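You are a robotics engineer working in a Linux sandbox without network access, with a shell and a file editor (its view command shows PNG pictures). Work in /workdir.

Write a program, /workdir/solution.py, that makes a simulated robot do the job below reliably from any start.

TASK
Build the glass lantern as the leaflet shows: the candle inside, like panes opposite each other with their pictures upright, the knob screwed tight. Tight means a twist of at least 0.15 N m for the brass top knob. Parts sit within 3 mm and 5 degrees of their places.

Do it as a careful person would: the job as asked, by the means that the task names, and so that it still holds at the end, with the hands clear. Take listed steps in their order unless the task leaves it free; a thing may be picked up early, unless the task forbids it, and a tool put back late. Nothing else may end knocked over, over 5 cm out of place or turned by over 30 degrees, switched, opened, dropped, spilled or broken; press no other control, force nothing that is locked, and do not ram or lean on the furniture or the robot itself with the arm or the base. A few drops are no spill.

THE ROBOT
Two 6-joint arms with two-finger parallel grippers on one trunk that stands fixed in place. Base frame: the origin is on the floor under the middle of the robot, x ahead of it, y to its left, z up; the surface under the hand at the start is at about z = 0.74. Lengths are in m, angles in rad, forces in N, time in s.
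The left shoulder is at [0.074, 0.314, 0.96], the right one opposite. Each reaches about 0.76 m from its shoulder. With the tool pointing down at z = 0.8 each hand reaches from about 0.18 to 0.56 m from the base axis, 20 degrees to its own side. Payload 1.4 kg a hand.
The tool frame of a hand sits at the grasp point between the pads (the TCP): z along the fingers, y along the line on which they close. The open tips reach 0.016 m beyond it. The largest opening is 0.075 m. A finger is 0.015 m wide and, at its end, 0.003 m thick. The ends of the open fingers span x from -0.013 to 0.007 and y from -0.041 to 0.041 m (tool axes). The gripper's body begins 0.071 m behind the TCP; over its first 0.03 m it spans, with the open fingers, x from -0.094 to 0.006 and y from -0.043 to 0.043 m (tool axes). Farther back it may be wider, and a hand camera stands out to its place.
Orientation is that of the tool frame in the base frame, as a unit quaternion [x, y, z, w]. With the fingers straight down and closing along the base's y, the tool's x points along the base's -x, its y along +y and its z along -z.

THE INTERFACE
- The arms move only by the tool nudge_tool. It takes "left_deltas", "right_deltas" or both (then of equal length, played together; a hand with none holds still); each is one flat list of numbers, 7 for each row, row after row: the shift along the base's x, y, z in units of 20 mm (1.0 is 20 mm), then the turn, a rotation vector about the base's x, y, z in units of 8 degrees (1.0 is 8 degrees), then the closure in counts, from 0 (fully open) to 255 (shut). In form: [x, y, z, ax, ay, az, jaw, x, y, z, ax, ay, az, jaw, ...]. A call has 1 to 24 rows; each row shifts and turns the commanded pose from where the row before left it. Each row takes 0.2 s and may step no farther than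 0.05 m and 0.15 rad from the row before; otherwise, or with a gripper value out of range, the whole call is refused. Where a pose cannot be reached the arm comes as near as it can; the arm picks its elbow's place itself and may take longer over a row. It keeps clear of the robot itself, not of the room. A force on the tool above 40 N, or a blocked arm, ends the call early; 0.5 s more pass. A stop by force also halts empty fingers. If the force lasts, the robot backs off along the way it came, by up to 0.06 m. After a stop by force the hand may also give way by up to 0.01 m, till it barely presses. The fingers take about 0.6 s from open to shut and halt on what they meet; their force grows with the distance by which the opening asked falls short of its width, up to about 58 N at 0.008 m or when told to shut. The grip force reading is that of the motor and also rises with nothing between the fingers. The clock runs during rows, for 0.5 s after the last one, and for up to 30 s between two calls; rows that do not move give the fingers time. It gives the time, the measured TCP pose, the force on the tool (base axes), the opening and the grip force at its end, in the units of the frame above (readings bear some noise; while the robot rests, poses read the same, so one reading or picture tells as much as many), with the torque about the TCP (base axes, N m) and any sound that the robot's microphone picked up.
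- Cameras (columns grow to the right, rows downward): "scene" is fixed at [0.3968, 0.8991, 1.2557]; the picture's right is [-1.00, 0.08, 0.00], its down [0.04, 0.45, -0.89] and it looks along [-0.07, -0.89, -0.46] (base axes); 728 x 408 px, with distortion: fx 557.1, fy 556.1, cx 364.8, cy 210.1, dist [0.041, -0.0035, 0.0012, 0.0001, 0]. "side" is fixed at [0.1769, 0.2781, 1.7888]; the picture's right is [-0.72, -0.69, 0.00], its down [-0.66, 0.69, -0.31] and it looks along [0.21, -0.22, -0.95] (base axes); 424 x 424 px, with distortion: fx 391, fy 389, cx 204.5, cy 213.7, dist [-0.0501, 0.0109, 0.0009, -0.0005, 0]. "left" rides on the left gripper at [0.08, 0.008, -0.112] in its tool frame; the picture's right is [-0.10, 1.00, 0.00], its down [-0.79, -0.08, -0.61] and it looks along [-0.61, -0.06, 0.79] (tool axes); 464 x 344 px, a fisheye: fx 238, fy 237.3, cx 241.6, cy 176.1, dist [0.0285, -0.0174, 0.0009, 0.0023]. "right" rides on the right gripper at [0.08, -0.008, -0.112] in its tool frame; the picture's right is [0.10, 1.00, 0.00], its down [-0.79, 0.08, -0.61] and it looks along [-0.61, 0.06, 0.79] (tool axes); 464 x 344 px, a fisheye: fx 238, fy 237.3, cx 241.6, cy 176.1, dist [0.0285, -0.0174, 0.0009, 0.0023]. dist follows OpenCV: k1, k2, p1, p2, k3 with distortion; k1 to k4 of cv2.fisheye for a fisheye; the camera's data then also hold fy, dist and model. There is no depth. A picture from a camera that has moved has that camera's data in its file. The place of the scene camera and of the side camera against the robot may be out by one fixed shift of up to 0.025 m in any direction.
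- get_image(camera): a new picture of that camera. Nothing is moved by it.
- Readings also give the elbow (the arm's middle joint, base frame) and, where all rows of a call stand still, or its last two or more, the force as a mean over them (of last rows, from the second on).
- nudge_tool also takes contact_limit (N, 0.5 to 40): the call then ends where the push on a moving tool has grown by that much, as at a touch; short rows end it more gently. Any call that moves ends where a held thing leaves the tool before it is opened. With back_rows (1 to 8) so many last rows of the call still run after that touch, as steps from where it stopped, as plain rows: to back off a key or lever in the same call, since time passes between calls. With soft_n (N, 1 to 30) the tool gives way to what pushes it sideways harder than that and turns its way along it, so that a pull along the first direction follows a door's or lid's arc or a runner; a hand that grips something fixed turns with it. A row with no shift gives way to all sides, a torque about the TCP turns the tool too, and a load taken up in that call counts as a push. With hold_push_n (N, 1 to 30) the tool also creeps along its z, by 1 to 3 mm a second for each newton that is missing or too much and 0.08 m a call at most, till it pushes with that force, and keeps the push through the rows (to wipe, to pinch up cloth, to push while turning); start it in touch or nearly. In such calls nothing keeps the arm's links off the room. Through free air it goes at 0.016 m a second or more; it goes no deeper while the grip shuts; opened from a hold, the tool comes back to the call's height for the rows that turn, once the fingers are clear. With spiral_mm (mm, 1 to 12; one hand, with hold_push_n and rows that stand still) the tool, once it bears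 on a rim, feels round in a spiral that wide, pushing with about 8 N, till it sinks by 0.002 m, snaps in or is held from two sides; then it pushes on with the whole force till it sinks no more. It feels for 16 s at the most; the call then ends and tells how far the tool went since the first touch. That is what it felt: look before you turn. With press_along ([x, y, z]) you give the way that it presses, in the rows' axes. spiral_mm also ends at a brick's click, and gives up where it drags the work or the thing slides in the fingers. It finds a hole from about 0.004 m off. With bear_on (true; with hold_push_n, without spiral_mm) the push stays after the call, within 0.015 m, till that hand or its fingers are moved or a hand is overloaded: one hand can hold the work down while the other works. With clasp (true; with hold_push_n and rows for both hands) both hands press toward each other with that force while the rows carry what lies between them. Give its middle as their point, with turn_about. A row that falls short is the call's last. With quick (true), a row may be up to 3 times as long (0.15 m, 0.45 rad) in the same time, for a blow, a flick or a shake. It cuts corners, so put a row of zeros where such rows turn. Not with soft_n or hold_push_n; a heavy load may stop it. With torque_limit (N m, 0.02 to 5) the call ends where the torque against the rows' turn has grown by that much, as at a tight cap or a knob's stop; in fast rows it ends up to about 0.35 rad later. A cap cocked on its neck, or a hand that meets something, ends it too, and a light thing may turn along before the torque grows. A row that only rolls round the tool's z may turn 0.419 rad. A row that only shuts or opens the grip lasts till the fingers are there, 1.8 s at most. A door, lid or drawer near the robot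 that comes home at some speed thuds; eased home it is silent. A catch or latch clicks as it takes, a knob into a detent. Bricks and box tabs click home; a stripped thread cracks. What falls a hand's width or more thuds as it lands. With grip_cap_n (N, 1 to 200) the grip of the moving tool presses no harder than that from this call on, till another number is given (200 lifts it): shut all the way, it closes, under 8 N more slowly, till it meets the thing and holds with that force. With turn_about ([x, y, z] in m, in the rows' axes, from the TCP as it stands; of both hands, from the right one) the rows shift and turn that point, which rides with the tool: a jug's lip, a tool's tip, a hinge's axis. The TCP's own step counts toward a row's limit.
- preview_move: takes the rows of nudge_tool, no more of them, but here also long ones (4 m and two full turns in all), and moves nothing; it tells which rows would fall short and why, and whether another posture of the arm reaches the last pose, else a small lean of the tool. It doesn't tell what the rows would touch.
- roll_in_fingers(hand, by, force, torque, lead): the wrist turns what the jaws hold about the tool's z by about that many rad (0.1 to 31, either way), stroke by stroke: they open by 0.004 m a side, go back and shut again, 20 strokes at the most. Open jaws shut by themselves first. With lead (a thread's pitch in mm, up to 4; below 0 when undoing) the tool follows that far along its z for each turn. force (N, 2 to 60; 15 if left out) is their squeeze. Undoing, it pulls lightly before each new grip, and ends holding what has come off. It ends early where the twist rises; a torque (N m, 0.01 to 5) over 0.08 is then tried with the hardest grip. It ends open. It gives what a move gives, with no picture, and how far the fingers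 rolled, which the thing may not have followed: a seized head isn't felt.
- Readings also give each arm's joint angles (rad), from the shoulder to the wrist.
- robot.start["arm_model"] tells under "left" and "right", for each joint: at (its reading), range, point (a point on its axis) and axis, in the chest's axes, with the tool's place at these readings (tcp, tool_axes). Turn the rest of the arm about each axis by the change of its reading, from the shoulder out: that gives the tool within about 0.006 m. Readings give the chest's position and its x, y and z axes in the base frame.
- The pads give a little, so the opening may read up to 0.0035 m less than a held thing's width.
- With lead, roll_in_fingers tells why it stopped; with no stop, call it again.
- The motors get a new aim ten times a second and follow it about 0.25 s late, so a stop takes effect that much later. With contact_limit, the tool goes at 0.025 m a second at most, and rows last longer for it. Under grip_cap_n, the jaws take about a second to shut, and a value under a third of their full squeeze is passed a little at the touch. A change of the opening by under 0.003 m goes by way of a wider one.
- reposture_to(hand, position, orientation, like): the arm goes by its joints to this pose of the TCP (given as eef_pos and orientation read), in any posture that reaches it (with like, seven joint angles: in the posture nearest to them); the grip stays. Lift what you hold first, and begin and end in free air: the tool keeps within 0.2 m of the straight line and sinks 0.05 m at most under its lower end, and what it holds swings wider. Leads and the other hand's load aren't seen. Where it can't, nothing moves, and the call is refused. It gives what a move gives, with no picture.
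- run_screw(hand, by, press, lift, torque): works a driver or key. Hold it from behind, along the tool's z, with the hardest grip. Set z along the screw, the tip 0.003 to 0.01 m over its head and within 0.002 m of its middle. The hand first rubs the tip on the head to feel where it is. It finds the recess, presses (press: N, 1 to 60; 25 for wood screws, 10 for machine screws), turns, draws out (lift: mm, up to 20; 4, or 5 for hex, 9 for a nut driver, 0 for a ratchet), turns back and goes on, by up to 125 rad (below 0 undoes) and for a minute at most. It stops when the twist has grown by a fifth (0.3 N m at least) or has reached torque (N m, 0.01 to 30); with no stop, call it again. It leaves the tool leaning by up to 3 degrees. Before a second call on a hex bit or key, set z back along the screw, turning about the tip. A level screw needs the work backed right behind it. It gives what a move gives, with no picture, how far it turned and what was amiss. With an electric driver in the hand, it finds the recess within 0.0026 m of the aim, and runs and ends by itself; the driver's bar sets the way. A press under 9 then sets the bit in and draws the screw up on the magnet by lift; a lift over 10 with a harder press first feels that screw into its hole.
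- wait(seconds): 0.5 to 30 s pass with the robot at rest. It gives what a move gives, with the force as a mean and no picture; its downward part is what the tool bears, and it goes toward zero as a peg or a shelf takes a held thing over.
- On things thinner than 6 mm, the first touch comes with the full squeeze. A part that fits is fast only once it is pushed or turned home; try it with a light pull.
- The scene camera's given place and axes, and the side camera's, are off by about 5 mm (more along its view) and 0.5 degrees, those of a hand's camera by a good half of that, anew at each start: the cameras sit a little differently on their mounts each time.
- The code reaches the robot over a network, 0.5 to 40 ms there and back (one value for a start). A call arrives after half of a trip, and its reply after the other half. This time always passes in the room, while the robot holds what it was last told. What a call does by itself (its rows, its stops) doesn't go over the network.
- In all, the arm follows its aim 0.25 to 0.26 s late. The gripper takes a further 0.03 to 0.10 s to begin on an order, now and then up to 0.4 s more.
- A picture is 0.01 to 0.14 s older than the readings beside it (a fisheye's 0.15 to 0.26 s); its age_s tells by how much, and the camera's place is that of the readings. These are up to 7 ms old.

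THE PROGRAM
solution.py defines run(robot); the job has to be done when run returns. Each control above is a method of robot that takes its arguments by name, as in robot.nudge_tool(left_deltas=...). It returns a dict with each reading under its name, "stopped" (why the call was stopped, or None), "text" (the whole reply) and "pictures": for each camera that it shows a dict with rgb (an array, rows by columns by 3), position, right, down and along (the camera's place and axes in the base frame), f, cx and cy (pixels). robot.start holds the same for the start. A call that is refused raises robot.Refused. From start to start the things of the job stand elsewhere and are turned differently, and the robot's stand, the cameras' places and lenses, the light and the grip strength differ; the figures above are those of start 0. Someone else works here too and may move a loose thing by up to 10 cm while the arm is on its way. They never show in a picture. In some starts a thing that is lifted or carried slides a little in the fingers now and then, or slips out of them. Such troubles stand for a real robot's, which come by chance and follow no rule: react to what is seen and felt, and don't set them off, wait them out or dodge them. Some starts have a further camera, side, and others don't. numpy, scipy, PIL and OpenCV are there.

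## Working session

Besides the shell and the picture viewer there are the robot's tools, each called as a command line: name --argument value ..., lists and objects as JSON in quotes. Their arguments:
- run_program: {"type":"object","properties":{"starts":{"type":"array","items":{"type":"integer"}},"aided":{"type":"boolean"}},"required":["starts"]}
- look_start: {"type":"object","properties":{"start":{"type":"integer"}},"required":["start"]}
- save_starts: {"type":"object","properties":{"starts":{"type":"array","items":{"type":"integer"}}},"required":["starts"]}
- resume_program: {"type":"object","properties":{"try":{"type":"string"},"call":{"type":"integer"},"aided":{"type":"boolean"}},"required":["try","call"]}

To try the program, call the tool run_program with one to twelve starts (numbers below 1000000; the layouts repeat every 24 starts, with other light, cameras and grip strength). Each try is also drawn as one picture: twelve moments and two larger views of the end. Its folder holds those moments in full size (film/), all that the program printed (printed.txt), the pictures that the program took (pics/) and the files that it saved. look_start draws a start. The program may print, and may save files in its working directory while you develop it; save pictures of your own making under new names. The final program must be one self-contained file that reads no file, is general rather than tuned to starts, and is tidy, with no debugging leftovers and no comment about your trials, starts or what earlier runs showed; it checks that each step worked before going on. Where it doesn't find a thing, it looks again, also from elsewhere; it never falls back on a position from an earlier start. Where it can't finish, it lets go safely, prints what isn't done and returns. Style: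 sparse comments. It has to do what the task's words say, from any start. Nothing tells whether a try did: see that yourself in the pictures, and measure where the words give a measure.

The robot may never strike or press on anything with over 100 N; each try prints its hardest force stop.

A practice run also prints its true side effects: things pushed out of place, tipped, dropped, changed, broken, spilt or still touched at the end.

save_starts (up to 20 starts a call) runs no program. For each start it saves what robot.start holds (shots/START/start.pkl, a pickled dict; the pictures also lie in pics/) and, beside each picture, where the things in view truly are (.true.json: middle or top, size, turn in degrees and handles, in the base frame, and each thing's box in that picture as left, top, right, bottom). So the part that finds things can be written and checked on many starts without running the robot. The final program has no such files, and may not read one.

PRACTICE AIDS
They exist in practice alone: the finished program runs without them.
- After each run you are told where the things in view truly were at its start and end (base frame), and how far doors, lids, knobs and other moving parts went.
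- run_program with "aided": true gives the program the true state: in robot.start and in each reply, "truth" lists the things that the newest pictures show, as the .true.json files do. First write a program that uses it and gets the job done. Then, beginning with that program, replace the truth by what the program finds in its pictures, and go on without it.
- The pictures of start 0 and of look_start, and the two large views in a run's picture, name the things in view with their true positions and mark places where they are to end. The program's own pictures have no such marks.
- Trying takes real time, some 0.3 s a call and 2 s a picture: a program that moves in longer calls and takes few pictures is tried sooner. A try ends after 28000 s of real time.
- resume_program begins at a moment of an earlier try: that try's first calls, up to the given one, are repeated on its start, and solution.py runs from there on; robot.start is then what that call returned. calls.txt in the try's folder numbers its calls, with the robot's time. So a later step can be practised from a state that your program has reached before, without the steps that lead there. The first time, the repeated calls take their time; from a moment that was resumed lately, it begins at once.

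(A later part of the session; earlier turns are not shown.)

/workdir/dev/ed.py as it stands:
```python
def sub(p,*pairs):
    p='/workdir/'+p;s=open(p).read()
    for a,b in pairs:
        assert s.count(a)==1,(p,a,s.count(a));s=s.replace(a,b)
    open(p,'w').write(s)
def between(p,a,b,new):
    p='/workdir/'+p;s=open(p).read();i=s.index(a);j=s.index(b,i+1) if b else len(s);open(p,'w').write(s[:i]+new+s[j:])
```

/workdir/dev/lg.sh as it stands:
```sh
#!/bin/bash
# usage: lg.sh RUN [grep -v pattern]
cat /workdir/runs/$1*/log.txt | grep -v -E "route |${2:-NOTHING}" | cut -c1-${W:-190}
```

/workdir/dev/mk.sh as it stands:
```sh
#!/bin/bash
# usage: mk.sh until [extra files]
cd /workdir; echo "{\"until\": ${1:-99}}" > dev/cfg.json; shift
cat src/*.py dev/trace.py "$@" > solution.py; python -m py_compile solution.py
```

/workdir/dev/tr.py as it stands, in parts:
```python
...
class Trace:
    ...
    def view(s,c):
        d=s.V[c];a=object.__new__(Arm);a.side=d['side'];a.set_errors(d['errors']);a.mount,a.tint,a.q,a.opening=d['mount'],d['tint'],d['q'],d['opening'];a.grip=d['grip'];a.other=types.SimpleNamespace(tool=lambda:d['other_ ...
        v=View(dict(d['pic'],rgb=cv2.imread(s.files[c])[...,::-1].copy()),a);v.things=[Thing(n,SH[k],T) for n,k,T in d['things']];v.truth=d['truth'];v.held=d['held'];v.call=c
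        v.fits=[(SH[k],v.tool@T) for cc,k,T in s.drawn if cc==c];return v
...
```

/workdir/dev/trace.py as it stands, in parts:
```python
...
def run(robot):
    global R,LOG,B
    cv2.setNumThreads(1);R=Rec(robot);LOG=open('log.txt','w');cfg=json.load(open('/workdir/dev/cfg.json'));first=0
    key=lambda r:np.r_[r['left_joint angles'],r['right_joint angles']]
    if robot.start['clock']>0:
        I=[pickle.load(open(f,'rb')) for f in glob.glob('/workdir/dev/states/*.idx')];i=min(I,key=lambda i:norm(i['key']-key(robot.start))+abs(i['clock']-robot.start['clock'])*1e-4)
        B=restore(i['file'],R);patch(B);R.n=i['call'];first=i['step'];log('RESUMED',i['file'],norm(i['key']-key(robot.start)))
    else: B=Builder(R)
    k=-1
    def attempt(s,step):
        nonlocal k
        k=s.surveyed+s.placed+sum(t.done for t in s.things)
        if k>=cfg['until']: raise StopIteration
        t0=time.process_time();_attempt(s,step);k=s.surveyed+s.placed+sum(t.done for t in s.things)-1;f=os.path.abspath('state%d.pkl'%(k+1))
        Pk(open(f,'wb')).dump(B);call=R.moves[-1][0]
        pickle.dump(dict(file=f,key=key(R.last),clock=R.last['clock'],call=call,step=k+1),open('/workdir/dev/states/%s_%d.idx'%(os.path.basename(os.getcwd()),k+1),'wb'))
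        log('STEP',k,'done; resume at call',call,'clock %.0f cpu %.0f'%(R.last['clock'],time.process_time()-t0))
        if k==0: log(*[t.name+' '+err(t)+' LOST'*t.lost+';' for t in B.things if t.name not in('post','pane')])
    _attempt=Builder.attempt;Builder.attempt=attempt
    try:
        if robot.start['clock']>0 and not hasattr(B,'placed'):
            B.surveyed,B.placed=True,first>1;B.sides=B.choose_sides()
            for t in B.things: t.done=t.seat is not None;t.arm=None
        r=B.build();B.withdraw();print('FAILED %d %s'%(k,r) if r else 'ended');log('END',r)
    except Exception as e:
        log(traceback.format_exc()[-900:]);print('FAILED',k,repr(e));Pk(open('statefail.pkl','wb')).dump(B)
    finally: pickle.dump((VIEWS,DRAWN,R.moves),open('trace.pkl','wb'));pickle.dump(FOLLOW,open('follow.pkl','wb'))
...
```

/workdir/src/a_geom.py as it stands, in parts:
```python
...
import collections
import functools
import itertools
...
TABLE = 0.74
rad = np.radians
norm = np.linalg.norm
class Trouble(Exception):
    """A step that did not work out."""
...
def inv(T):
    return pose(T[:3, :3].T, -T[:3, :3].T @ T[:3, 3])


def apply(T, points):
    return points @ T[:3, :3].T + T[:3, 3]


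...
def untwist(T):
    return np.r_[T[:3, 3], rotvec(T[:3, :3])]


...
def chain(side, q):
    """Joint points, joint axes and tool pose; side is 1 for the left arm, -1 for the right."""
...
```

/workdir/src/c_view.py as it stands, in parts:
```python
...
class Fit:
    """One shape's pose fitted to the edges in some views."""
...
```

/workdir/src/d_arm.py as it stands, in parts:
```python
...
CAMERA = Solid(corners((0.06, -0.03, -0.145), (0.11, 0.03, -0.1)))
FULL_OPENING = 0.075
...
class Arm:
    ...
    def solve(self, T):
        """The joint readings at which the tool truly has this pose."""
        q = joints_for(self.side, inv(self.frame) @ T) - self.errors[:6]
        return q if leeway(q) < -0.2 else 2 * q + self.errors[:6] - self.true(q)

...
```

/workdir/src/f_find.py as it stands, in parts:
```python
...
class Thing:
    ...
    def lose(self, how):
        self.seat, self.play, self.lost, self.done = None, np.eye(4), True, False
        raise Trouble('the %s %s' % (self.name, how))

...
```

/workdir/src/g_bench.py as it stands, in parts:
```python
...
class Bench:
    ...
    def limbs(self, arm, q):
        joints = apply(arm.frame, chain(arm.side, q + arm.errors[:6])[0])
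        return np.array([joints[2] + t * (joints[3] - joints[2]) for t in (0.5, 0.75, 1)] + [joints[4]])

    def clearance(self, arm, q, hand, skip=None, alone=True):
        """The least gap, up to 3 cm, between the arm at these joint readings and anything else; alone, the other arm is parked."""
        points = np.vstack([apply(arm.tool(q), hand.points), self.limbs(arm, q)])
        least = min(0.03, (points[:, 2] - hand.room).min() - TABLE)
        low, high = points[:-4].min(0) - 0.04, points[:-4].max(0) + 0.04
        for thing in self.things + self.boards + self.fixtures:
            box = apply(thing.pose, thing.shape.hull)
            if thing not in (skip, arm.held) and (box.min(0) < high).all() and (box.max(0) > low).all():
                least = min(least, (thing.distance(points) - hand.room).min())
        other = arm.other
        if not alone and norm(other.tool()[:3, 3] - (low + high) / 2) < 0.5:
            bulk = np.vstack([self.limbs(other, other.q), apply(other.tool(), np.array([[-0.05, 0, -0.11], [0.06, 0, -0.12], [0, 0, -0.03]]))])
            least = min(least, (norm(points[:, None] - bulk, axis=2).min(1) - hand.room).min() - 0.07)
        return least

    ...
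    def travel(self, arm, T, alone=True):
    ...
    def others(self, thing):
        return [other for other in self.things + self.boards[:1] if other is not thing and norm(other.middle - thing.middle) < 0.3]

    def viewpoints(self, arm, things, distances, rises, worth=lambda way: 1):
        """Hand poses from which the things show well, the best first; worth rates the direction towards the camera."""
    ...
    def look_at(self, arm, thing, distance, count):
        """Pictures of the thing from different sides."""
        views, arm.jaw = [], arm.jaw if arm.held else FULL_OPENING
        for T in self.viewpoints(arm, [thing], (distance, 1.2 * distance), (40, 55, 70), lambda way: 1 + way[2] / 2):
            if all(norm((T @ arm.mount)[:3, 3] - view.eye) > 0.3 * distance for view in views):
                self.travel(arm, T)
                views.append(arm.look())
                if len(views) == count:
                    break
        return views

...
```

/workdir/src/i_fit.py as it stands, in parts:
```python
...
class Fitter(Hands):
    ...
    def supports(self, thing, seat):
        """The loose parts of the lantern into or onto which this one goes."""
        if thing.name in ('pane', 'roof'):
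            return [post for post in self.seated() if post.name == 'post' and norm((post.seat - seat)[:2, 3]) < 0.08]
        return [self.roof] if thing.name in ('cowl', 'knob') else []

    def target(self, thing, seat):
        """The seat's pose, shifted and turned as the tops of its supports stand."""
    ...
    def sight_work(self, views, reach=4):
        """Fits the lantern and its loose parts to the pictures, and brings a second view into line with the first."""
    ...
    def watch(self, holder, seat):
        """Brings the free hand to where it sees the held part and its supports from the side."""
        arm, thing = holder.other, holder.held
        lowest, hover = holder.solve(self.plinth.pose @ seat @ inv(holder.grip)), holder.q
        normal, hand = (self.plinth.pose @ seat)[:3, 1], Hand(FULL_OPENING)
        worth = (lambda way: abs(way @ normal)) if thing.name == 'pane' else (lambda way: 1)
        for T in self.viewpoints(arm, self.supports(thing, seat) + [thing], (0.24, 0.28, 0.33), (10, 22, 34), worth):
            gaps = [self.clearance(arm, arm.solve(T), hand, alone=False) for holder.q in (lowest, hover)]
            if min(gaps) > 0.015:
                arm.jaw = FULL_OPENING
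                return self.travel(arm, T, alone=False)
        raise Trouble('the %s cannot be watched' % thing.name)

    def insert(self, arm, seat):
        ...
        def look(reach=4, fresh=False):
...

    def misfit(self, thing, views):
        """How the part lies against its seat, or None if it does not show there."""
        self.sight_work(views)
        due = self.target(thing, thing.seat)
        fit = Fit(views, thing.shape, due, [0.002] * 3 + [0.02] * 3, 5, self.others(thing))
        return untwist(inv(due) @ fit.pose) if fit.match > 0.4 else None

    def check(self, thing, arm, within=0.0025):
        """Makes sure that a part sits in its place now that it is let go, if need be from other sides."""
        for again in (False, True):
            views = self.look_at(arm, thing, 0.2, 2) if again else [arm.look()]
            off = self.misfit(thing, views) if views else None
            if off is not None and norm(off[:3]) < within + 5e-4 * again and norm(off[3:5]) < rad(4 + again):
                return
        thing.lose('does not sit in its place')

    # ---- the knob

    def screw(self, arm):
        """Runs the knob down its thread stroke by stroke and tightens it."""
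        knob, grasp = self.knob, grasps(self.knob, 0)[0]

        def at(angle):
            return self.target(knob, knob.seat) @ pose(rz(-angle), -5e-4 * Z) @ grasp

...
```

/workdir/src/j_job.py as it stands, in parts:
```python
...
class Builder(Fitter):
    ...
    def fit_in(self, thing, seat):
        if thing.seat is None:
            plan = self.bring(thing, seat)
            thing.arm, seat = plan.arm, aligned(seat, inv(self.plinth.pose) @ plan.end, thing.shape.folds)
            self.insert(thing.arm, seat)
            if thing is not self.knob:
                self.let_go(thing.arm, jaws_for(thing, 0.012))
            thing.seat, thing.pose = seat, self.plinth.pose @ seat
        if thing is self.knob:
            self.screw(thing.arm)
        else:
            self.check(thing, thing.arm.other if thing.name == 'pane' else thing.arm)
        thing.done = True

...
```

```bash
cd /workdir; cat > /tmp/e.py <<'EOF'
import sys;sys.path.insert(0,'/workdir/dev')
from ed import *
sub('src/g_bench.py',
("""        points = np.vstack([apply(arm.tool(q), hand.points), self.limbs(arm, q)])
        least = min(0.03, (points[:, 2] - hand.room).min() - TABLE)
""","""        points = np.vstack([apply(arm.tool(q), hand.points), self.limbs(arm, q)])
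        joints, _, tool = chain(arm.side, q)
        own = norm(np.linspace(joints[1], joints[2], 12) - apply(tool, CAMERA.centre), axis=1).min() - 0.066
        least = min(0.03, own, (points[:, 2] - hand.room).min() - TABLE)
"""),
("""                self.travel(arm, T)
                views.append(arm.look())
                if len(views) == count:
                    break
""","""                tried.append((T @ arm.mount)[:3, 3])
                with contextlib.suppress(Trouble):
                    self.travel(arm, T)
                    views.append(arm.look())
                if len(views) == count or len(tried) > count + 3:
                    break
"""),
("        views, arm.jaw = [], arm.jaw if arm.held else FULL_OPENING","        views, tried, arm.jaw = [], [], arm.jaw if arm.held else FULL_OPENING"),
("[:3, 3] - view.eye) > 0.3 * distance for view in views):","[:3, 3] - eye) > 0.3 * distance for eye in tried):"),
("""                self.travel(arm, T)
                views.append(arm.look())
        return views

    def locate""","""                with contextlib.suppress(Trouble):
                    self.travel(arm, T)
                    views.append(arm.look())
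        return views

    def locate"""))
sub('src/a_geom.py',("import functools","import contextlib\nimport functools"))
between('src/i_fit.py',"        for T in self.viewpoints(arm, self.supports","        raise Trouble('the %s cannot be watched'",'''        arm.jaw, places = FULL_OPENING, self.viewpoints(arm, self.supports(thing, seat) + [thing], (0.24, 0.28, 0.33), (10, 22, 34), worth)
        places = (T for T in places if min([self.clearance(arm, arm.solve(T), hand, alone=False) for holder.q in (lowest, hover)]) > 0.015)
        for T in itertools.islice(places, 5):
            with contextlib.suppress(Trouble):
                return self.travel(arm, T, alone=False)
''')
between('src/i_fit.py',"    def misfit(","    # ---- the knob",'''    def misfit(self, thing, views):
        """How the part lies against its seat, or None if it does not show there."""
        self.sight_work(views)
        due, views = self.target(thing, thing.seat), views[-1:] if thing.name == 'pane' else views
        fit = Fit(views, thing.shape, due, [0.002] * 3 + [0.02] * 3, 5, self.others(thing))
        return untwist(inv(due) @ fit.pose) if fit.match > 0.4 else None

    def check(self, thing, arm, within=0.0025):
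        """Makes sure that a part sits in its place now that it is let go, if need be from other sides."""
        for again in (False, True):
            if again:
                views = self.look_at(arm, thing, 0.2, 2)
            else:
                views = [arm.look()] + [arm.other.look() for _ in range(thing.name == 'pane')]
            off = self.misfit(thing, views) if views else None
            if off is not None and norm(off[:3]) < within + 5e-4 * again and norm(off[3:5]) < rad(4 + again):
                return
        thing.lose('does not sit in its place')

''')
sub('src/j_job.py',("self.check(thing, thing.arm.other if thing.name == 'pane' else thing.arm)","self.check(thing, thing.arm)"))
EOF
python /tmp/e.py && dev/mk.sh 99 && echo built
```

```text
built
```

resume_program --try "026_start38" --call 430 --aided true

```text
start 38: the program ran to its end; ended at 1259 s after 336 calls; force stops 0; side effects: none; picture: runs/027_start38/film.png
truly, at the start (base frame, m): lantern plinth middle [0.409, 0.011, 0.753], turned 71.0 degrees; grooved post middle [0.352, 0.29, 0.818], turned -90.0 degrees; grooved post middle [0.416, 0.29, 0.818], turned -90.0 degrees; grooved post middle [0.48, 0.29, 0.818], turned -90.0 degrees; grooved post middle [0.544, 0.29, 0.818], turned -90.0 degrees; sand dollar pane middle [0.419, 0.41, 0.805], turned -90.0 degrees; starfish pane middle [0.355, 0.41, 0.805], turned -90.0 degrees; starfish pane middle [0.483, 0.41, 0.805], turned -90.0 degrees; sand dollar pane middle [0.547, 0.41, 0.805], turned -90.0 degrees; brass candle cup middle [0.512, -0.373, 0.758], turned -178.0 degrees; stub candle middle [0.543, -0.053, 0.758], turned -34.0 degrees; lantern roof middle [0.567, -0.173, 0.781],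 turned 180.0 degrees; copper cowl middle [0.353, -0.16, 0.76], turned 85.0 degrees; brass top knob middle [0.429, -0.289, 0.766], turned -64.0 degrees; pane board middle [0.448, 0.37, 0.749], turned -90.0 degrees; roof board middle [0.448, -0.23, 0.746], turned -90.0 degrees
truly, at the end (base frame, m): lantern plinth middle [0.326, 0.105, 0.753], turned 90.0 degrees; grooved post middle [0.276, 0.156, 0.826], turned -90.0 degrees; grooved post middle [0.275, 0.055, 0.826], turned 180.0 degrees; grooved post middle [0.376, 0.055, 0.826], turned -90.0 degrees; grooved post middle [0.376, 0.155, 0.826], turned -87.0 degrees; sand dollar pane middle [0.327, 0.055, 0.825], turned 180.0 degrees; starfish pane middle [0.376, 0.106, 0.825], turned 90.0 degrees; starfish pane middle [0.275, 0.106, 0.825], turned 90.0 degrees; sand dollar pane middle [0.325, 0.155, 0.825], turned 180.0 degrees; brass candle cup middle [0.325, 0.105, 0.766], turned -103.0 degrees; stub candle middle [0.325, 0.105, 0.776], turned -3.0 degrees; lantern roof middle [0.326, 0.105, 0.915], turned -90.0 degrees; copper cowl middle [0.326, 0.106, 0.926], turned 160.0 degrees; brass top knob middle [0.329, 0.067, 0.91], turned -103.0 degrees; roof board middle [0.448, -0.23, 0.746], turned -90.0 degrees; pane board middle [0.448, 0.37, 0.749], turned -90.0 degrees
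Trying again: the knob does not sit in its place.
Trying again: the knob cannot be found.
Trying again: row 1 steps farther than a row can; nothing moved.
Trying again: the knob cannot be found.
Trying again: row 1 steps farther than a row can; nothing moved.
Trying again: row 1 steps farther than a row can; nothing moved.
The left hand is not clear: the left arm was stopped on its way.
FAILED 14 the knob and all steps after it, as row 1 steps farther than a row can; nothing moved
```

```bash
cd /workdir; ls runs | tail -3; W=170 dev/lg.sh 027 | head -120
```

```text
025_start38
026_start38
027_start38
430 RESUMED /workdir/runs/026_start38/state12.pkl 0.0
430  pick roof right cost 0.87 pitch -20 lean 0
433   resight roof True m0.86 f0.84 n387 err[-0.8 -1.4 0.2] t0/0 0.1s
435   resight roof True m0.83 f0.87 n348 err[0.4 -1.5 -0.4] t0/0 0.1s
445   held roof m83 n324 g[-2.2 -0.3 32.7][-0.0 -20.1 0.2] op39.6 err[-0.3 0.3 0.2] t2/2
445  insert roof
450   work - - 79 74 - | 71 75 57 61 73 off[-1.1 -1.9 22.9][0.2 0.4 -0.5] rel[-1.3 0.3 -0.1] t0 m57 n228 g[-1.7 -0.3 33.2][-0.2 -20.2 0.3]
456   work - - 79 78 - | 73 83 54 54 76 off[-0.3 -0.8 17.5][-0.2 -0.0 -0.1] rel[-0.8 0.5 -0.5] t0 m51 n167 g[-2.3 -1.0 33.0][-0.1 -20.2 0.3]
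457     slide [1.2 1.9 4.2][-0.1 -0.0 0.8] aim z 4.0 F [-3.4 -4.5 -3.5]
459   work - - 78 82 - | 77 88 53 23 80 off[1.8 1.2 4.0][-0.5 -0.2 0.4] rel[1.4 0.9 -0.0] t0 m69 n173 g[-3.5 -1.5 33.3][0.3 -20.1 0.1]
460     slide [1.4 1.2 0.7][-0.7 -0.4 0.8] aim z -5.0 F [0.8 1.1 0.9]
462   work - - 79 82 - | 77 82 53 - 78 off[0.4 1.0 1.7][0.0 -0.8 0.3] rel[-0.6 0.8 0.7] t1 m65 n192 g[-2.3 -0.9 32.5][-0.2 -19.6 0.2]
462  inserted [0.8 1.5 1.7][0.0 -0.8 0.9] F [0.8 1.1 0.9]
465   work - 73 - 76 82 - err[-0.0 -1.1 0.9] t0/0
465   misfit roof m0.74 n377 [-0.3 -0.3 0.2][0.0 0.1 -0.0] true [0.2 0.7 0.0] t0
465 STEP 12 done; resume at call 464 clock 711 cpu 2
465  pick cowl right cost 0.87 pitch -20 lean 0
469   resight cowl True m0.93 f0.90 n88 err[1.2 -0.6 -0.0] t1/0 0.1s
471   resight cowl True m0.86 f0.87 n88 err[0.4 -0.8 -0.2] t1/0 0.1s
481   held cowl m71 n75 g[-3.1 -0.2 18.5][0.0 -20.1 -0.0] op54.5 err[0.7 -0.4 1.0] t1/0
481  insert cowl
484   work 82 71 - - 25 - off[-0.5 -1.8 35.7][0.2 1.3 -0.7] rel[-2.3 0.1 0.7] t0 m67 n75 g[-3.1 -0.2 18.5][0.0 -20.1 -0.0]
487   work - 71 - - 31 - off[-0.5 1.1 29.7][0.2 -0.1 0.0] rel[-2.6 -0.6 0.7] t2 m70 n75 g[-3.1 -0.2 18.5][0.0 -20.1 -0.0]
489   work - 71 - - 34 - off[0.2 0.7 32.0][0.0 -0.3 -0.2] rel[-2.4 -0.1 1.1] t2 m71 n75 g[-3.1 -0.2 18.5][0.0 -20.1 -0.0]
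490     slide [-1.2 1.2 21.1][-0.1 0.1 -0.2] aim z 19.0 F [-1.1 -3.2 -1.4]
491   work 83 71 - - 27 - off[-1.3 -0.0 21.2][-0.1 -0.1 -0.3] rel[-2.3 -0.4 1.2] t1 m66 n75 g[-3.1 -0.2 18.5][0.0 -20.1 -0.0]
492     slide [-0.8 -0.4 12.4][-0.2 -0.1 -0.0] aim z 8.0 F [-1.   0.5 -0.6]
493   work 76 69 - - 33 - off[-1.2 0.0 12.3][-0.2 -0.3 -0.2] rel[-1.8 -0.6 1.3] t2 m64 n75 g[-3.1 -0.2 18.5][0.0 -20.1 -0.0]
494     slide [0.1 0.1 1.0][-0.2 -0.3 -0.2] aim z -5.0 F [0.  0.6 0.3]
495   work 77 70 - - 38 - off[-0.5 0.5 1.1][-0.1 -0.4 0.0] rel[-1.7 -0.7 1.1] t0 m48 n65 g[-3.1 -0.2 18.5][0.0 -20.1 -0.0]
495  inserted [-0.5 0.1 1.1][-0.1 -0.4 0.0] F [0.  0.6 0.3]
498   work 77 72 - - 29 - err[-1.5 -0.9 0.6] t0/0
498   misfit cowl m0.72 n75 [0.4 0.5 -0.1][0.6 0.7 -0.0] true [0.1 0.5 0.0] t0
498 STEP 13 done; resume at call 497 clock 758 cpu 2
498  pick knob right cost 0.52 pitch -0 lean 0
500   resight knob True m0.94 f0.91 n41 err[1.0 -0.4 0.9] t1/0 0.1s
502   resight knob True m0.91 f0.91 n44 err[2.0 -1.0 -0.3] t1/0 0.2s
510   held knob m91 n29 g[-3.3 -0.2 28.3][0.0 1.6 -0.0] op26.9 err[1.9 0.9 -1.0] t3/0
513   held knob m84 n29 g[-3.3 -0.2 28.3][0.0 1.6 -0.0] op26.9 err[1.7 0.9 -1.2] t0/3
519   resight knob True m0.83 f0.89 n43 err[0.5 -0.2 -0.3] t2/0 0.2s
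519   set down at [275.0 -50.0 740.0]
519  pick knob left cost 0.79 pitch -0 lean 0
523   resight knob True m0.94 f0.91 n43 err[-0.4 -1.3 -0.3] t2/0 0.1s
525   resight knob True m0.88 f0.90 n44 err[-1.6 -0.8 -0.4] t3/0 0.2s
534   held knob m82 n28 g[-3.9 -0.2 25.5][0.0 -0.1 -0.0] op26.6 err[-0.8 -1.9 -0.6] t2/0
534  insert knob
537   work 95 53 - - - - off[6.1 4.5 19.7][0.1 1.2 0.4] rel[1.8 0.9 0.5] t2 m85 n29 g[-4.1 -0.3 25.5][0.0 -0.1 -0.0]
541   work 94 48 - - - - off[5.2 1.5 8.5][-0.1 0.8 0.2] rel[0.7 1.7 0.1] t1 m82 n29 g[-4.1 -0.3 25.5][0.0 -0.1 -0.0]
544   work 96 41 - - - - off[2.7 1.8 9.4][0.1 0.8 -0.0] rel[1.7 2.1 -0.4] t1 m78 n29 g[-4.1 -0.3 25.5][0.0 -0.1 -0.0]
547   work 65 43 - - - - off[1.1 -0.9 9.0][0.1 0.3 0.0] rel[0.7 1.0 0.2] t1 m74 n29 g[-4.1 -0.3 25.5][0.0 -0.1 -0.0]
549   work 63 44 - - - - off[0.5 -0.5 9.0][-0.0 -0.1 0.1] rel[0.7 1.9 0.1] t1 m75 n29 g[-4.1 -0.3 25.5][0.0 -0.1 -0.0]
550     slide [-6.2 -1.4 -5.6][0.0 0.0 -0.1] aim z -5.0 F [ 1.2 -0.7  0.3]
551   work 62 36 - - - - off[0.4 0.3 -5.7][-0.0 0.0 0.0] rel[0.7 1.6 -0.5] t1 m73 n29 g[-4.1 -0.3 25.5][0.0 -0.1 -0.0]
551  inserted [-5.3 -0.9 -5.7][-0.0 0.0 0.0] F [ 1.2 -0.7  0.3]
552     turn True 22 T 0.04
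556   work 62 30 - - - - err[0.8 -2.5 1.2] t4/0
556   misfit knob m0.16 n46 [-0.4 -1.3 -1.4][0.0 -0.2 0.0] true [4.9 -25.6 -43.4] t65
559   work - 34 - - - - err[0.2 -3.2 0.2] t3/0
559   misfit knob m0.19 n44 [0.7 -5.9 -1.6][0.7 0.4 0.0] true [4.7 -26.9 -43.4] t65
565   work 85 30 1 - - 11 | - 29 - - - - err[-0.2 7.2 2.0] t4/0
565   misfit knob m0.21 n85 [1.5 0.2 -2.6][0.3 -0.8 0.0] true [4.3 -23.3 -43.2] t65
565 TROUBLE Trying again: the knob does not sit in its place.
573   resight knob False m0.21 f0.18 n132 err[-4.6 30.4 45.2] t4/65 0.4s
573   locate knob False 3 err[-4.6 30.4 45.2] t4/65 0.2s
587   resight knob False m0.21 f0.16 n138 err[-4.6 30.4 45.2] t4/65 0.4s
587   locate knob False 10 err[-4.6 30.4 45.2] t4/65 1.4s
604   resight knob False m0.20 f0.19 n159 err[-4.6 30.4 45.2] t4/65 0.4s
604   locate knob False 18 err[-4.6 30.4 45.2] t4/65 0.8s
617   resight knob False m0.20 f0.19 n159 err[-4.6 30.4 45.2] t4/65 0.4s
617   locate knob False 24 err[-4.6 30.4 45.2] t4/65 0.8s
635   resight knob False m0.14 f0.02 n162 err[-4.6 30.4 45.2] t4/65 0.4s
635   locate knob False 32 err[-4.6 30.4 45.2] t4/65 1.6s
635 TROUBLE Trying again: the knob cannot be found.
644   resight knob False m0.24 f0.13 n149 err[-4.6 30.4 45.2] t4/65 0.4s
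644   locate knob False 3 err[-4.6 30.4 45.2] t4/65 0.6s
660   resight knob False m0.17 f0.21 n139 err[-4.6 30.4 45.2] t4/65 0.4s
660   locate knob False 11 err[-4.6 30.4 45.2] t4/65 1.0s
660 TROUBLE Trying again: row 1 steps farther than a row can; nothing moved.
661   !! nudge_tool None | left hand out of reach, approached as far as the arm can: row 7 (row 7: joint 4 at its end (1 is at the shoulder); short by 0.005 m and 0.07 ra
669   resight knob False m0.23 f0.13 n146 err[-4.6 30.4 45.2] t4/65 0.4s
669   locate knob False 3 err[-4.6 30.4 45.2] t4/65 0.2s
679   resight knob False m0.23 f0.13 n146 err[-4.6 30.4 45.2] t4/65 0.4s
679   locate knob False 8 err[-4.6 30.4 45.2] t4/65 0.7s
694   resight knob False m0.16 f0.10 n151 err[-4.6 30.4 45.2] t4/65 0.4s
694   locate knob False 15 err[-4.6 30.4 45.2] t4/65 1.9s
707   resight knob False m0.16 f0.10 n151 err[-4.6 30.4 45.2] t4/65 0.4s
707   locate knob False 21 err[-4.6 30.4 45.2] t4/65 1.5s
722   resight knob False m0.12 f0.01 n167 err[-4.6 30.4 45.2] t4/65 0.4s
722   locate knob False 28 err[-4.6 30.4 45.2] t4/65 0.5s
722 TROUBLE Trying again: the knob cannot be found.
731   resight knob False m0.23 f0.19 n137 err[-4.6 30.4 45.2] t4/65 0.4s
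731   locate knob False 3 err[-4.6 30.4 45.2] t4/65 0.2s
741 TROUBLE Trying again: row 1 steps farther than a row can; nothing moved.
742   !! nudge_tool None | left hand out of reach, approached as far as the arm can: row 1 (row 1: joint 4 at its end (1 is at the shoulder); short by 0.01 m and 0.052 ra
750   resight knob False m0.23 f0.12 n150 err[-4.6 30.4 45.2] t4/65 0.4s
750   locate knob False 3 err[-4.6 30.4 45.2] t4/65 0.2s
750 TROUBLE Trying again: row 1 steps farther than a row can; nothing moved.
751   !! nudge_tool None | left hand out of reach, approached as far as the arm can: row 14 (row 14: joint 4 at its end (1 is at the shoulder); short by 0.002 m and 0.052
760   resight knob False m0.19 f0.14 n149 err[-4.6 30.4 45.2] t4/65 0.4s
760   locate knob False 3 err[-4.6 30.4 45.2] t4/65 0.2s
761   !! nudge_tool None | left hand out of reach, approached as far as the arm can: row 7 (row 7: joint 4 at its end (1 is at the shoulder); short by 0.018 m and 0.105 r
762 END the knob and all steps after it, as row 1 steps farther than a row can; nothing moved
```

```bash
cd /workdir && wc -l src/*.py && cat src/i_fit.py src/j_job.py
```

```text
  195 src/a_geom.py
  174 src/b_shape.py
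  210 src/c_view.py
  157 src/d_arm.py
   63 src/e_calib.py
  123 src/f_find.py
  266 src/g_bench.py
  174 src/h_hands.py
  186 src/i_fit.py
  175 src/j_job.py
 1723 total


# ---------------------------------------------------------------- fitting parts in

POST_SEATS = [S @ shift(0.05, 0.05, 0.026) for S in turns(4)]
PANE_SEATS = [S @ shift(0, 0.05, 0.026) for S in turns(4)]
CUP_SEAT, CANDLE_SEAT, ROOF_SEAT, COWL_SEAT, KNOB_SEAT = (up(z) for z in (0.014, 0.0175, 0.146, 0.178, 0.194))
THREAD, PITCH = 0.006, 0.001
TIGHT = 0.23  # N m beyond the running friction, well over the 0.15 asked for


class Fitter(Hands):
    """Lowering a held part into its seat, steered by what the cameras see of both."""

    def seated(self):
        return [thing for thing in self.things if thing.seat is not None]

    def set_plinth(self, T):
        self.plinth.pose = T
        for thing in self.seated():
            thing.pose = T @ thing.seat @ thing.play

    def supports(self, thing, seat):
        """The loose parts of the lantern into or onto which this one goes."""
        if thing.name in ('pane', 'roof'):
            return [post for post in self.seated() if post.name == 'post' and norm((post.seat - seat)[:2, 3]) < 0.08]
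        return [self.roof] if thing.name in ('cowl', 'knob') else []

    def target(self, thing, seat):
        """The seat's pose, shifted and turned as the tops of its supports stand."""
        supports = self.supports(thing, seat)
        if not supports:
            return self.plinth.pose @ seat
        due, found = (np.array([apply(inv(seat) @ part.seat @ (part.play if loose else np.eye(4)), part.shape.bounds[1] * Z)
                                for part in supports]) for loose in (False, True))
        turn = np.cross(due, found - due)[:, 2].sum() / ((due[:, :2] ** 2).sum() + 1e-4)
        return self.plinth.pose @ seat @ pose(rz(turn), (found - due).mean(0) * [1, 1, 0])

    def sight_work(self, views, reach=4):
        """Fits the lantern and its loose parts to the pictures, and brings a second view into line with the first."""
        base = Link(self.plinth.pose, [0.002, 0.002, 7e-4, 0.004, 0.004, 0.015])
        parts = {self.plinth: [base]}
        for thing in self.seated():
            if thing.name in ('post', 'roof'):
                parts[thing] = [base, Link(thing.seat @ thing.play, [4e-4, 4e-4, 2e-4, 0.004, 0.004, 0.02])]
        centre = self.plinth.middle + 0.1 * Z
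        drift = [Link(shift(*centre), [0.002] * 3 + [0.008] * 3), Link(shift(*-centre))]
        sights = [(view, thing.shape, drift * (view is not views[0]) + parts[thing], self.others(thing)) for view in views for thing in parts]
        matches, counts = (values.reshape(len(views), -1) for values in adjust(sights, reach)[:2])
        self.debug = sights, matches, counts, list(parts)
        quality = dict(zip(parts, ((matches * counts).sum(0) + 5) / (counts.sum(0) + 10)))
        if max(quality[self.plinth], quality.get(self.roof, 0)) < 0.45:
            self.plinth.lose('is not where it was')
        for thing in list(parts)[1:]:
            thing.play = inv(thing.seat) @ parts[thing][1].pose if quality[thing] > 0.4 else thing.play
        self.set_plinth(base.pose)
        for view in views[1:]:
            view.place(inv(drift[0].pose @ drift[1].pose))
        return quality

    def watch(self, holder, seat):
        """Brings the free hand to where it sees the held part and its supports from the side."""
        arm, thing = holder.other, holder.held
        lowest, hover = holder.solve(self.plinth.pose @ seat @ inv(holder.grip)), holder.q
        normal, hand = (self.plinth.pose @ seat)[:3, 1], Hand(FULL_OPENING)
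        worth = (lambda way: abs(way @ normal)) if thing.name == 'pane' else (lambda way: 1)
        arm.jaw, places = FULL_OPENING, self.viewpoints(arm, self.supports(thing, seat) + [thing], (0.24, 0.28, 0.33), (10, 22, 34), worth)
        places = (T for T in places if min([self.clearance(arm, arm.solve(T), hand, alone=False) for holder.q in (lowest, hover)]) > 0.015)
        for T in itertools.islice(places, 5):
            with contextlib.suppress(Trouble):
                return self.travel(arm, T, alone=False)
        raise Trouble('the %s cannot be watched' % thing.name)

    def insert(self, arm, seat):
        thing, entry = arm.held, HOLDS[arm.held.name].entry
        watched = thing.name in ('pane', 'roof')

        def goal(height, miss=0):
            return self.target(thing, seat) @ shift(*height * Z + miss) @ inv(arm.grip)

        def look(reach=4, fresh=False):
            views = [arm.look()] + [arm.other.look() for _ in range(watched)]
            quality = self.sight_work(views, reach)
            for support in self.supports(thing, seat):
                if quality[support] < 0.3:
                    support.lose('has moved')
            if self.sight_held(arm, views[-1], fresh).match < 0.4 and fresh:
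                raise Trouble('the %s does not show in the fingers' % thing.name)
            return untwist(inv(self.target(thing, seat)) @ thing.pose)

        def retreat():
            rise = entry + 0.008 - (inv(self.target(thing, seat)) @ arm.tool(arm.goal) @ arm.grip)[2, 3]
            arm.slide(shift(*rise * self.plinth.pose[:3, 2]) @ arm.tool(arm.goal), 0.004, loaded=True)

        self.travel(arm, goal(entry + HOVER))
        if watched:
            self.watch(arm, seat)
        levels = [entry - depth for depth in (0.007, 0.018) if entry > depth] + [-0.005]
        for attempt, aside in enumerate((0, 0, 0.0012, -0.0012, 0.002, -0.002)):  # along the line of sight the pictures tell least
            look(8, watched)
            miss = aside * unit((inv(self.target(thing, seat)) @ arm.tool())[:3, 0] * [1, 1, 0])
            for k in range(4):
                arm.settle(goal(entry + 0.005, miss), 8e-4, arm.grip[:3, 3])
                off = look(4, watched)
                if norm(off[:2] - miss[:2]) < 0.001 + 1e-4 * k and norm(off[3:]) < 0.012 + 0.003 * k:
                    break
            try:
                for level in levels:
                    arm.slide(goal(level, miss), 0.002 if level > entry - 0.02 else 0.004, level != levels[0], contact_limit=16)
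                    off = look()
                    if off[2] > max(level + 0.0065, min(0.005, 0.6 * entry + 4e-4 * attempt)) or norm(off[3:5]) > 0.06:
                        break
                else:
                    return
            except Trouble:
                if arm.held:
                    retreat()
                raise
            retreat()
        raise Trouble('the %s would not go in' % thing.name)

    def misfit(self, thing, views):
        """How the part lies against its seat, or None if it does not show there."""
        self.sight_work(views)
        due, views = self.target(thing, thing.seat), views[-1:] if thing.name == 'pane' else views
        fit = Fit(views, thing.shape, due, [0.002] * 3 + [0.02] * 3, 5, self.others(thing))
        return untwist(inv(due) @ fit.pose) if fit.match > 0.4 else None

    def check(self, thing, arm, within=0.0025):
        """Makes sure that a part sits in its place now that it is let go, if need be from other sides."""
        for again in (False, True):
            if again:
                views = self.look_at(arm, thing, 0.2, 2)
            else:
                views = [arm.look()] + [arm.other.look() for _ in range(thing.name == 'pane')]
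            off = self.misfit(thing, views) if views else None
            if off is not None and norm(off[:3]) < within + 5e-4 * again and norm(off[3:5]) < rad(4 + again):
                return
        thing.lose('does not sit in its place')

    # ---- the knob

    def screw(self, arm):
        """Runs the knob down its thread stroke by stroke and tightens it."""
        knob, grasp = self.knob, grasps(self.knob, 0)[0]

        def at(angle):
            return self.target(knob, knob.seat) @ pose(rz(-angle), -5e-4 * Z) @ grasp

        def turn(a, b, step, **options):
            return arm.follow([arm.solve(at(angle)) for angle in np.linspace(a, b, int(abs(b - a) / step) + 2)[1:]], True, **options)

        def nearest():
            return min(np.linspace(first, last, 100), key=lambda angle: norm(arm.solve(at(angle)) - arm.q))

        first, last = (max([0] + list(itertools.takewhile(lambda a: leeway(arm.solve(at(way * a))) > 0.06, np.arange(0.1, 4, 0.1)))) * way
                       for way in (-1, 1))
        gripping, arm.held, running = arm.held is knob, None, []
        if not gripping:
            arm.jaw = jaws_for(knob, 0.02)
            self.travel(arm, back(at(0), HOLDS['knob'].approach))
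            self.sight_work([arm.look()], 8)
            arm.settle(back(at(0), 0.02))
            arm.slide(at(0), 0.004)
        for _ in range(int(2 * np.pi * THREAD / PITCH * 1.6 / max(last - first, 1)) + 2):
            free = not gripping or turn(nearest(), last, 0.08, rest=0, torque_limit=0.12)
            running += [arm.torque[2]] * (free and gripping)
            arm.set_jaw(jaws_for(knob, 0.014))
            turn(nearest(), first, 0.14)
            arm.settle(at(first))
            off = self.misfit(knob, [arm.look()])
            if off is None:
                self.let_go(arm, FULL_OPENING)
                self.check(knob, arm, THREAD)
                raise Trouble('the knob did not show between the fingers')
            knob.seat = knob.seat @ up(off[2])
            home, gripping, twists = not free and knob.seat[2, 3] < KNOB_SEAT[2, 3] + 0.0018, True, [0]
            arm.settle(at(first))
            arm.set_jaw(0, grip_cap_n=50 if home else 20)
            for angle in np.arange(first, min(last, first + 1.2), 0.04) if home else ():
                turn(angle, angle + 0.04, 0.04, rest=3)
                twists.append(arm.torque[2] - np.median(running or [0.05]))
                if np.mean(twists[-2:]) > TIGHT:
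                    return self.let_go(arm, jaws_for(knob, 0.02))
        self.let_go(arm, FULL_OPENING)
        raise Trouble('the knob does not come tight')


# ---------------------------------------------------------------- the job

class Builder(Fitter):
    def reach(self, arm, thing, T, pitches):
        """How easily the arm brings the thing down to T, obstacles aside."""
        rise = max(HOLDS[thing.name].entry + HOVER, HOLDS[thing.name].approach)
        return max(min(leeway(arm.solve(up(h) @ T @ S @ grasps(thing, pitch)[0])) for h in (0, rise)) - abs(pitch) / 400
                   for pitch in pitches for S in turns(min(4, thing.shape.folds)))

    def stroke(self, x, y):
        """How far a hand could turn above the knob of a lantern that stood here."""
        above, grasp = shift(x, y, TABLE + HOLDS['knob'].approach) @ KNOB_SEAT, grasps(self.knob, 0)[0]
        return max(sum(leeway(arm.solve(above @ S @ grasp)) > 0.04 for S in turns(12)) for arm in self.arms) * np.pi / 6

    def in_way(self, thing, site):
        """How far the thing keeps from the plinth's edge, were the plinth at the site."""
        outline = apply(inv(site) @ thing.pose, thing.shape.rind)[:, :2]
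        return abs(outline).max(1).min() - 0.07

    def sites(self):
        """Places for the lantern with room around them and within easy reach, the best first."""
        found, small, stroke = [], [self.cup, self.candle, self.cowl, self.knob], functools.cache(self.stroke)
        for x, y, yaw in itertools.product(np.arange(0.25, 0.44, 0.015), np.arange(-0.09, 0.22, 0.015), rad(np.arange(0, 90, 15))):
            T = pose(rz(yaw), [x, y, TABLE])
            room = min(0.03, apply(T, PLINTH.hull)[:, 0].min() - self.depth[0] + 0.015, self.in_way(self.roof, T))
            room = min([room] + [self.in_way(board, T) for board in self.boards if room > 0.008])
            if room > 0.008 and stroke(x, y):
                ease = min(self.reach(self.left, self.panes[0], T @ seat, (0, -20, -40)) for seat in PANE_SEATS)
                ease = min(ease, self.reach(self.right, self.roof, T @ ROOF_SEAT, (0, -20, 20)), 0.2) + 0.04 * min(stroke(x, y), 3.5)
                crowd = [thing for thing in small if self.in_way(thing, T) < 0.022]
                found.append((ease + 2 * room - 0.03 * len(crowd) - 0.03 * norm((T - self.plinth.pose)[:3, 3]), ease, room, crowd, T))
        return sorted(found, key=lambda item: -item[0])

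    def spots(self, thing, site):
        """Free level places for a part, those that both arms reach best first."""
        found, radius = [], thing.shape.bounds[1][0]
        for x, y in itertools.product(np.arange(self.depth[0] + radius + 0.025, 0.56, 0.02), np.arange(-0.45, 0.3, 0.02)):
            place = np.array([x, y, TABLE + 0.011])
            rack, board = (board.distance(place - 0.005 * Z)[0] for board in self.boards)
            inside = (self.boards[1].shape.bounds[1] - abs(apply(inv(self.boards[1].pose), place)))[:2].min()
            room = min(other.distance(place + 0.008 * Z)[0] for other in self.things + self.fixtures[1:] if other is not thing)
            room = min(room, rack, abs(apply(inv(site), place)[:2]).max() - 0.09, board + 0.01 if inside < 0 else inside + 0.02) - radius
            if room > 0.022:
                cost = max(np.hypot(x - 0.06, y - 0.3), np.hypot(x - 0.06, y + 0.3)) - min(room, 0.05)
                found.append((cost, shift(x, y, TABLE + 0.012 * (inside > 0))))
        return [T for _, T in sorted(found, key=lambda item: item[0])]

    def fetch(self, thing, goal, rise, pitches=PITCHES):
        """Picks the thing up with a grasp that suits the goal too, or returns None if there is no such grasp."""
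        for arm in self.arms:
            if arm.held is thing:
                end = self.best_turn(arm, thing, goal, jaws_for(thing, 0.016), arm.plan.grasp, rise)[1]
                return None if end is None else arm.plan._replace(end=end)
            if arm.held:
                self.set_down(arm, arm.plan.start)
        for _ in range(4):
            plan = self.plan(thing, goal, rise, pitches)
            if plan is None or self.pick(thing, plan):
                return plan
        raise Trouble('the %s keeps moving' % thing.name)

    def stage(self, thing, site, suits=lambda: True):
        """Moves the thing to a free spot: one that suits, or else one from which more can be done."""
        spots = [T for T in self.spots(thing, site) if norm((T - thing.pose)[:3]) > 0.05]
        spots = spots[:20] + spots[20::max(1, len(spots) // 40)]
        for choosy, T in itertools.product((True, False), spots):
            thing.pose, was = T, thing.pose
            good, thing.pose = not choosy or suits(), was
            plan = good and self.fetch(thing, T, LIFT)
            if plan:
                return self.set_down(plan.arm, plan.end)
        raise Trouble('there is no spot for the %s' % thing.name)

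    def place_plinth(self):
        """Clears a site and moves the plinth there; both arms then take their bearings on it."""
        for *_, crowd, site in self.sites()[:12]:
            if self.plan(self.plinth, site, LIFT):
                break
        for thing in crowd:
            self.stage(thing, site)
        plan = self.fetch(self.plinth, site, LIFT)
        if plan is None:
            raise Trouble('there is no way to carry the plinth')
        self.set_down(plan.arm, plan.end)
        for view in self.look_at(self.left, self.plinth, 0.26, 3) + self.look_at(self.right, self.plinth, 0.26, 2):
            view.place()
            fit = search([view], PLINTH, [self.plinth.pose], 0.01, [0.01] * 3 + [0.05] * 3, self.others(self.plinth))
            if fit.match > 0.75:
                self.calibration.add(view, self.plinth, fit)
        self.sides, self.placed = self.choose_sides(), True

    def bring(self, thing, seat):
        """Picks the part up for its seat, by way of free spots where one grasp will not do."""
        task = thing, self.plinth.pose @ seat, HOLDS[thing.name].entry + HOVER, (0,) if thing is self.knob else PITCHES
        for hop in range(4):
            plan = self.fetch(*task)
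            if plan:
                return plan
            if thing.name in ('post', 'pane'):
                break
            self.stage(thing, self.plinth.pose, lambda: self.plan(*task))
        raise Trouble('there is no way to carry the %s' % thing.name)

    def fit_in(self, thing, seat):
        if thing.seat is None:
            plan = self.bring(thing, seat)
            thing.arm, seat = plan.arm, aligned(seat, inv(self.plinth.pose) @ plan.end, thing.shape.folds)
            self.insert(thing.arm, seat)
            if thing is not self.knob:
                self.let_go(thing.arm, jaws_for(thing, 0.012))
            thing.seat, thing.pose = seat, self.plinth.pose @ seat
        if thing is self.knob:
            self.screw(thing.arm)
        else:
            self.check(thing, thing.arm)
        thing.done = True

    def choose_sides(self):
        """The panes' seats, like ones opposite; the pane that is hardest to reach has first choice."""
        far, things = self.panes[-1], self.things
        self.things = [thing for thing in things if thing not in self.panes]
        plans = [self.plan(far, self.plinth.pose @ seat, HOLDS['pane'].entry + HOVER) for seat in PANE_SEATS]
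        self.things, first = things, np.argmin([plan.cost if plan else np.inf for plan in plans])
        order = sorted(self.panes[::-1], key=lambda pane: pane.shape is not far.shape)
        return [PANE_SEATS[(first + (0, 2, 1, 3)[order.index(pane)]) % 4] for pane in self.panes]

    def agenda(self):
        """The leaflet's steps, in their order, each until it is done: what it is called and how it goes."""
        while not self.surveyed:
            yield 'finding the parts', self.survey
        while not self.placed:
            yield 'the plinth', self.place_plinth
        parts = [(self.cup, CUP_SEAT), (self.candle, CANDLE_SEAT), *zip(self.posts, POST_SEATS), *zip(self.panes, self.sides),
                 (self.roof, ROOF_SEAT), (self.cowl, COWL_SEAT), (self.knob, KNOB_SEAT @ up(THREAD))]
        while todo := [(thing, seat) for thing, seat in parts if not thing.done]:
            yield 'the ' + todo[0][0].name, functools.partial(self.fit_in, *todo[0])

    def attempt(self, step):
        """Looks for whatever has gone astray, then takes the step."""
        for thing in self.things:
            if thing.lost:
                self.find(thing)
                self.set_plinth(self.plinth.pose)
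        step()

    def build(self):
        """Works through the agenda; returns what could not be done, if anything."""
        failures = collections.Counter()
        for name, step in self.agenda():
            try:
                self.attempt(step)
            except (Trouble, self.robot.Refused) as trouble:
                failures[name] += 1
                if failures[name] > 6:
                    return '%s and all steps after it, as %s' % (name, trouble)
                print('Trying again: %s.' % trouble)

    def withdraw(self):
        """Puts back whatever is still held and takes the hands away."""
        for arm in sorted(self.arms, key=lambda arm: arm.held is not None):
            try:
                if arm.held:
                    self.set_down(arm, arm.plan.start)
                self.park(arm)
            except (Trouble, self.robot.Refused) as trouble:
                print('The %s hand is not clear: %s.' % (arm.name, trouble))


def run(robot):
    builder = Builder(robot)
    undone = builder.build()
    builder.withdraw()
    print('Not done: %s.' % undone if undone else 'The lantern is built and its knob is tight.')
```

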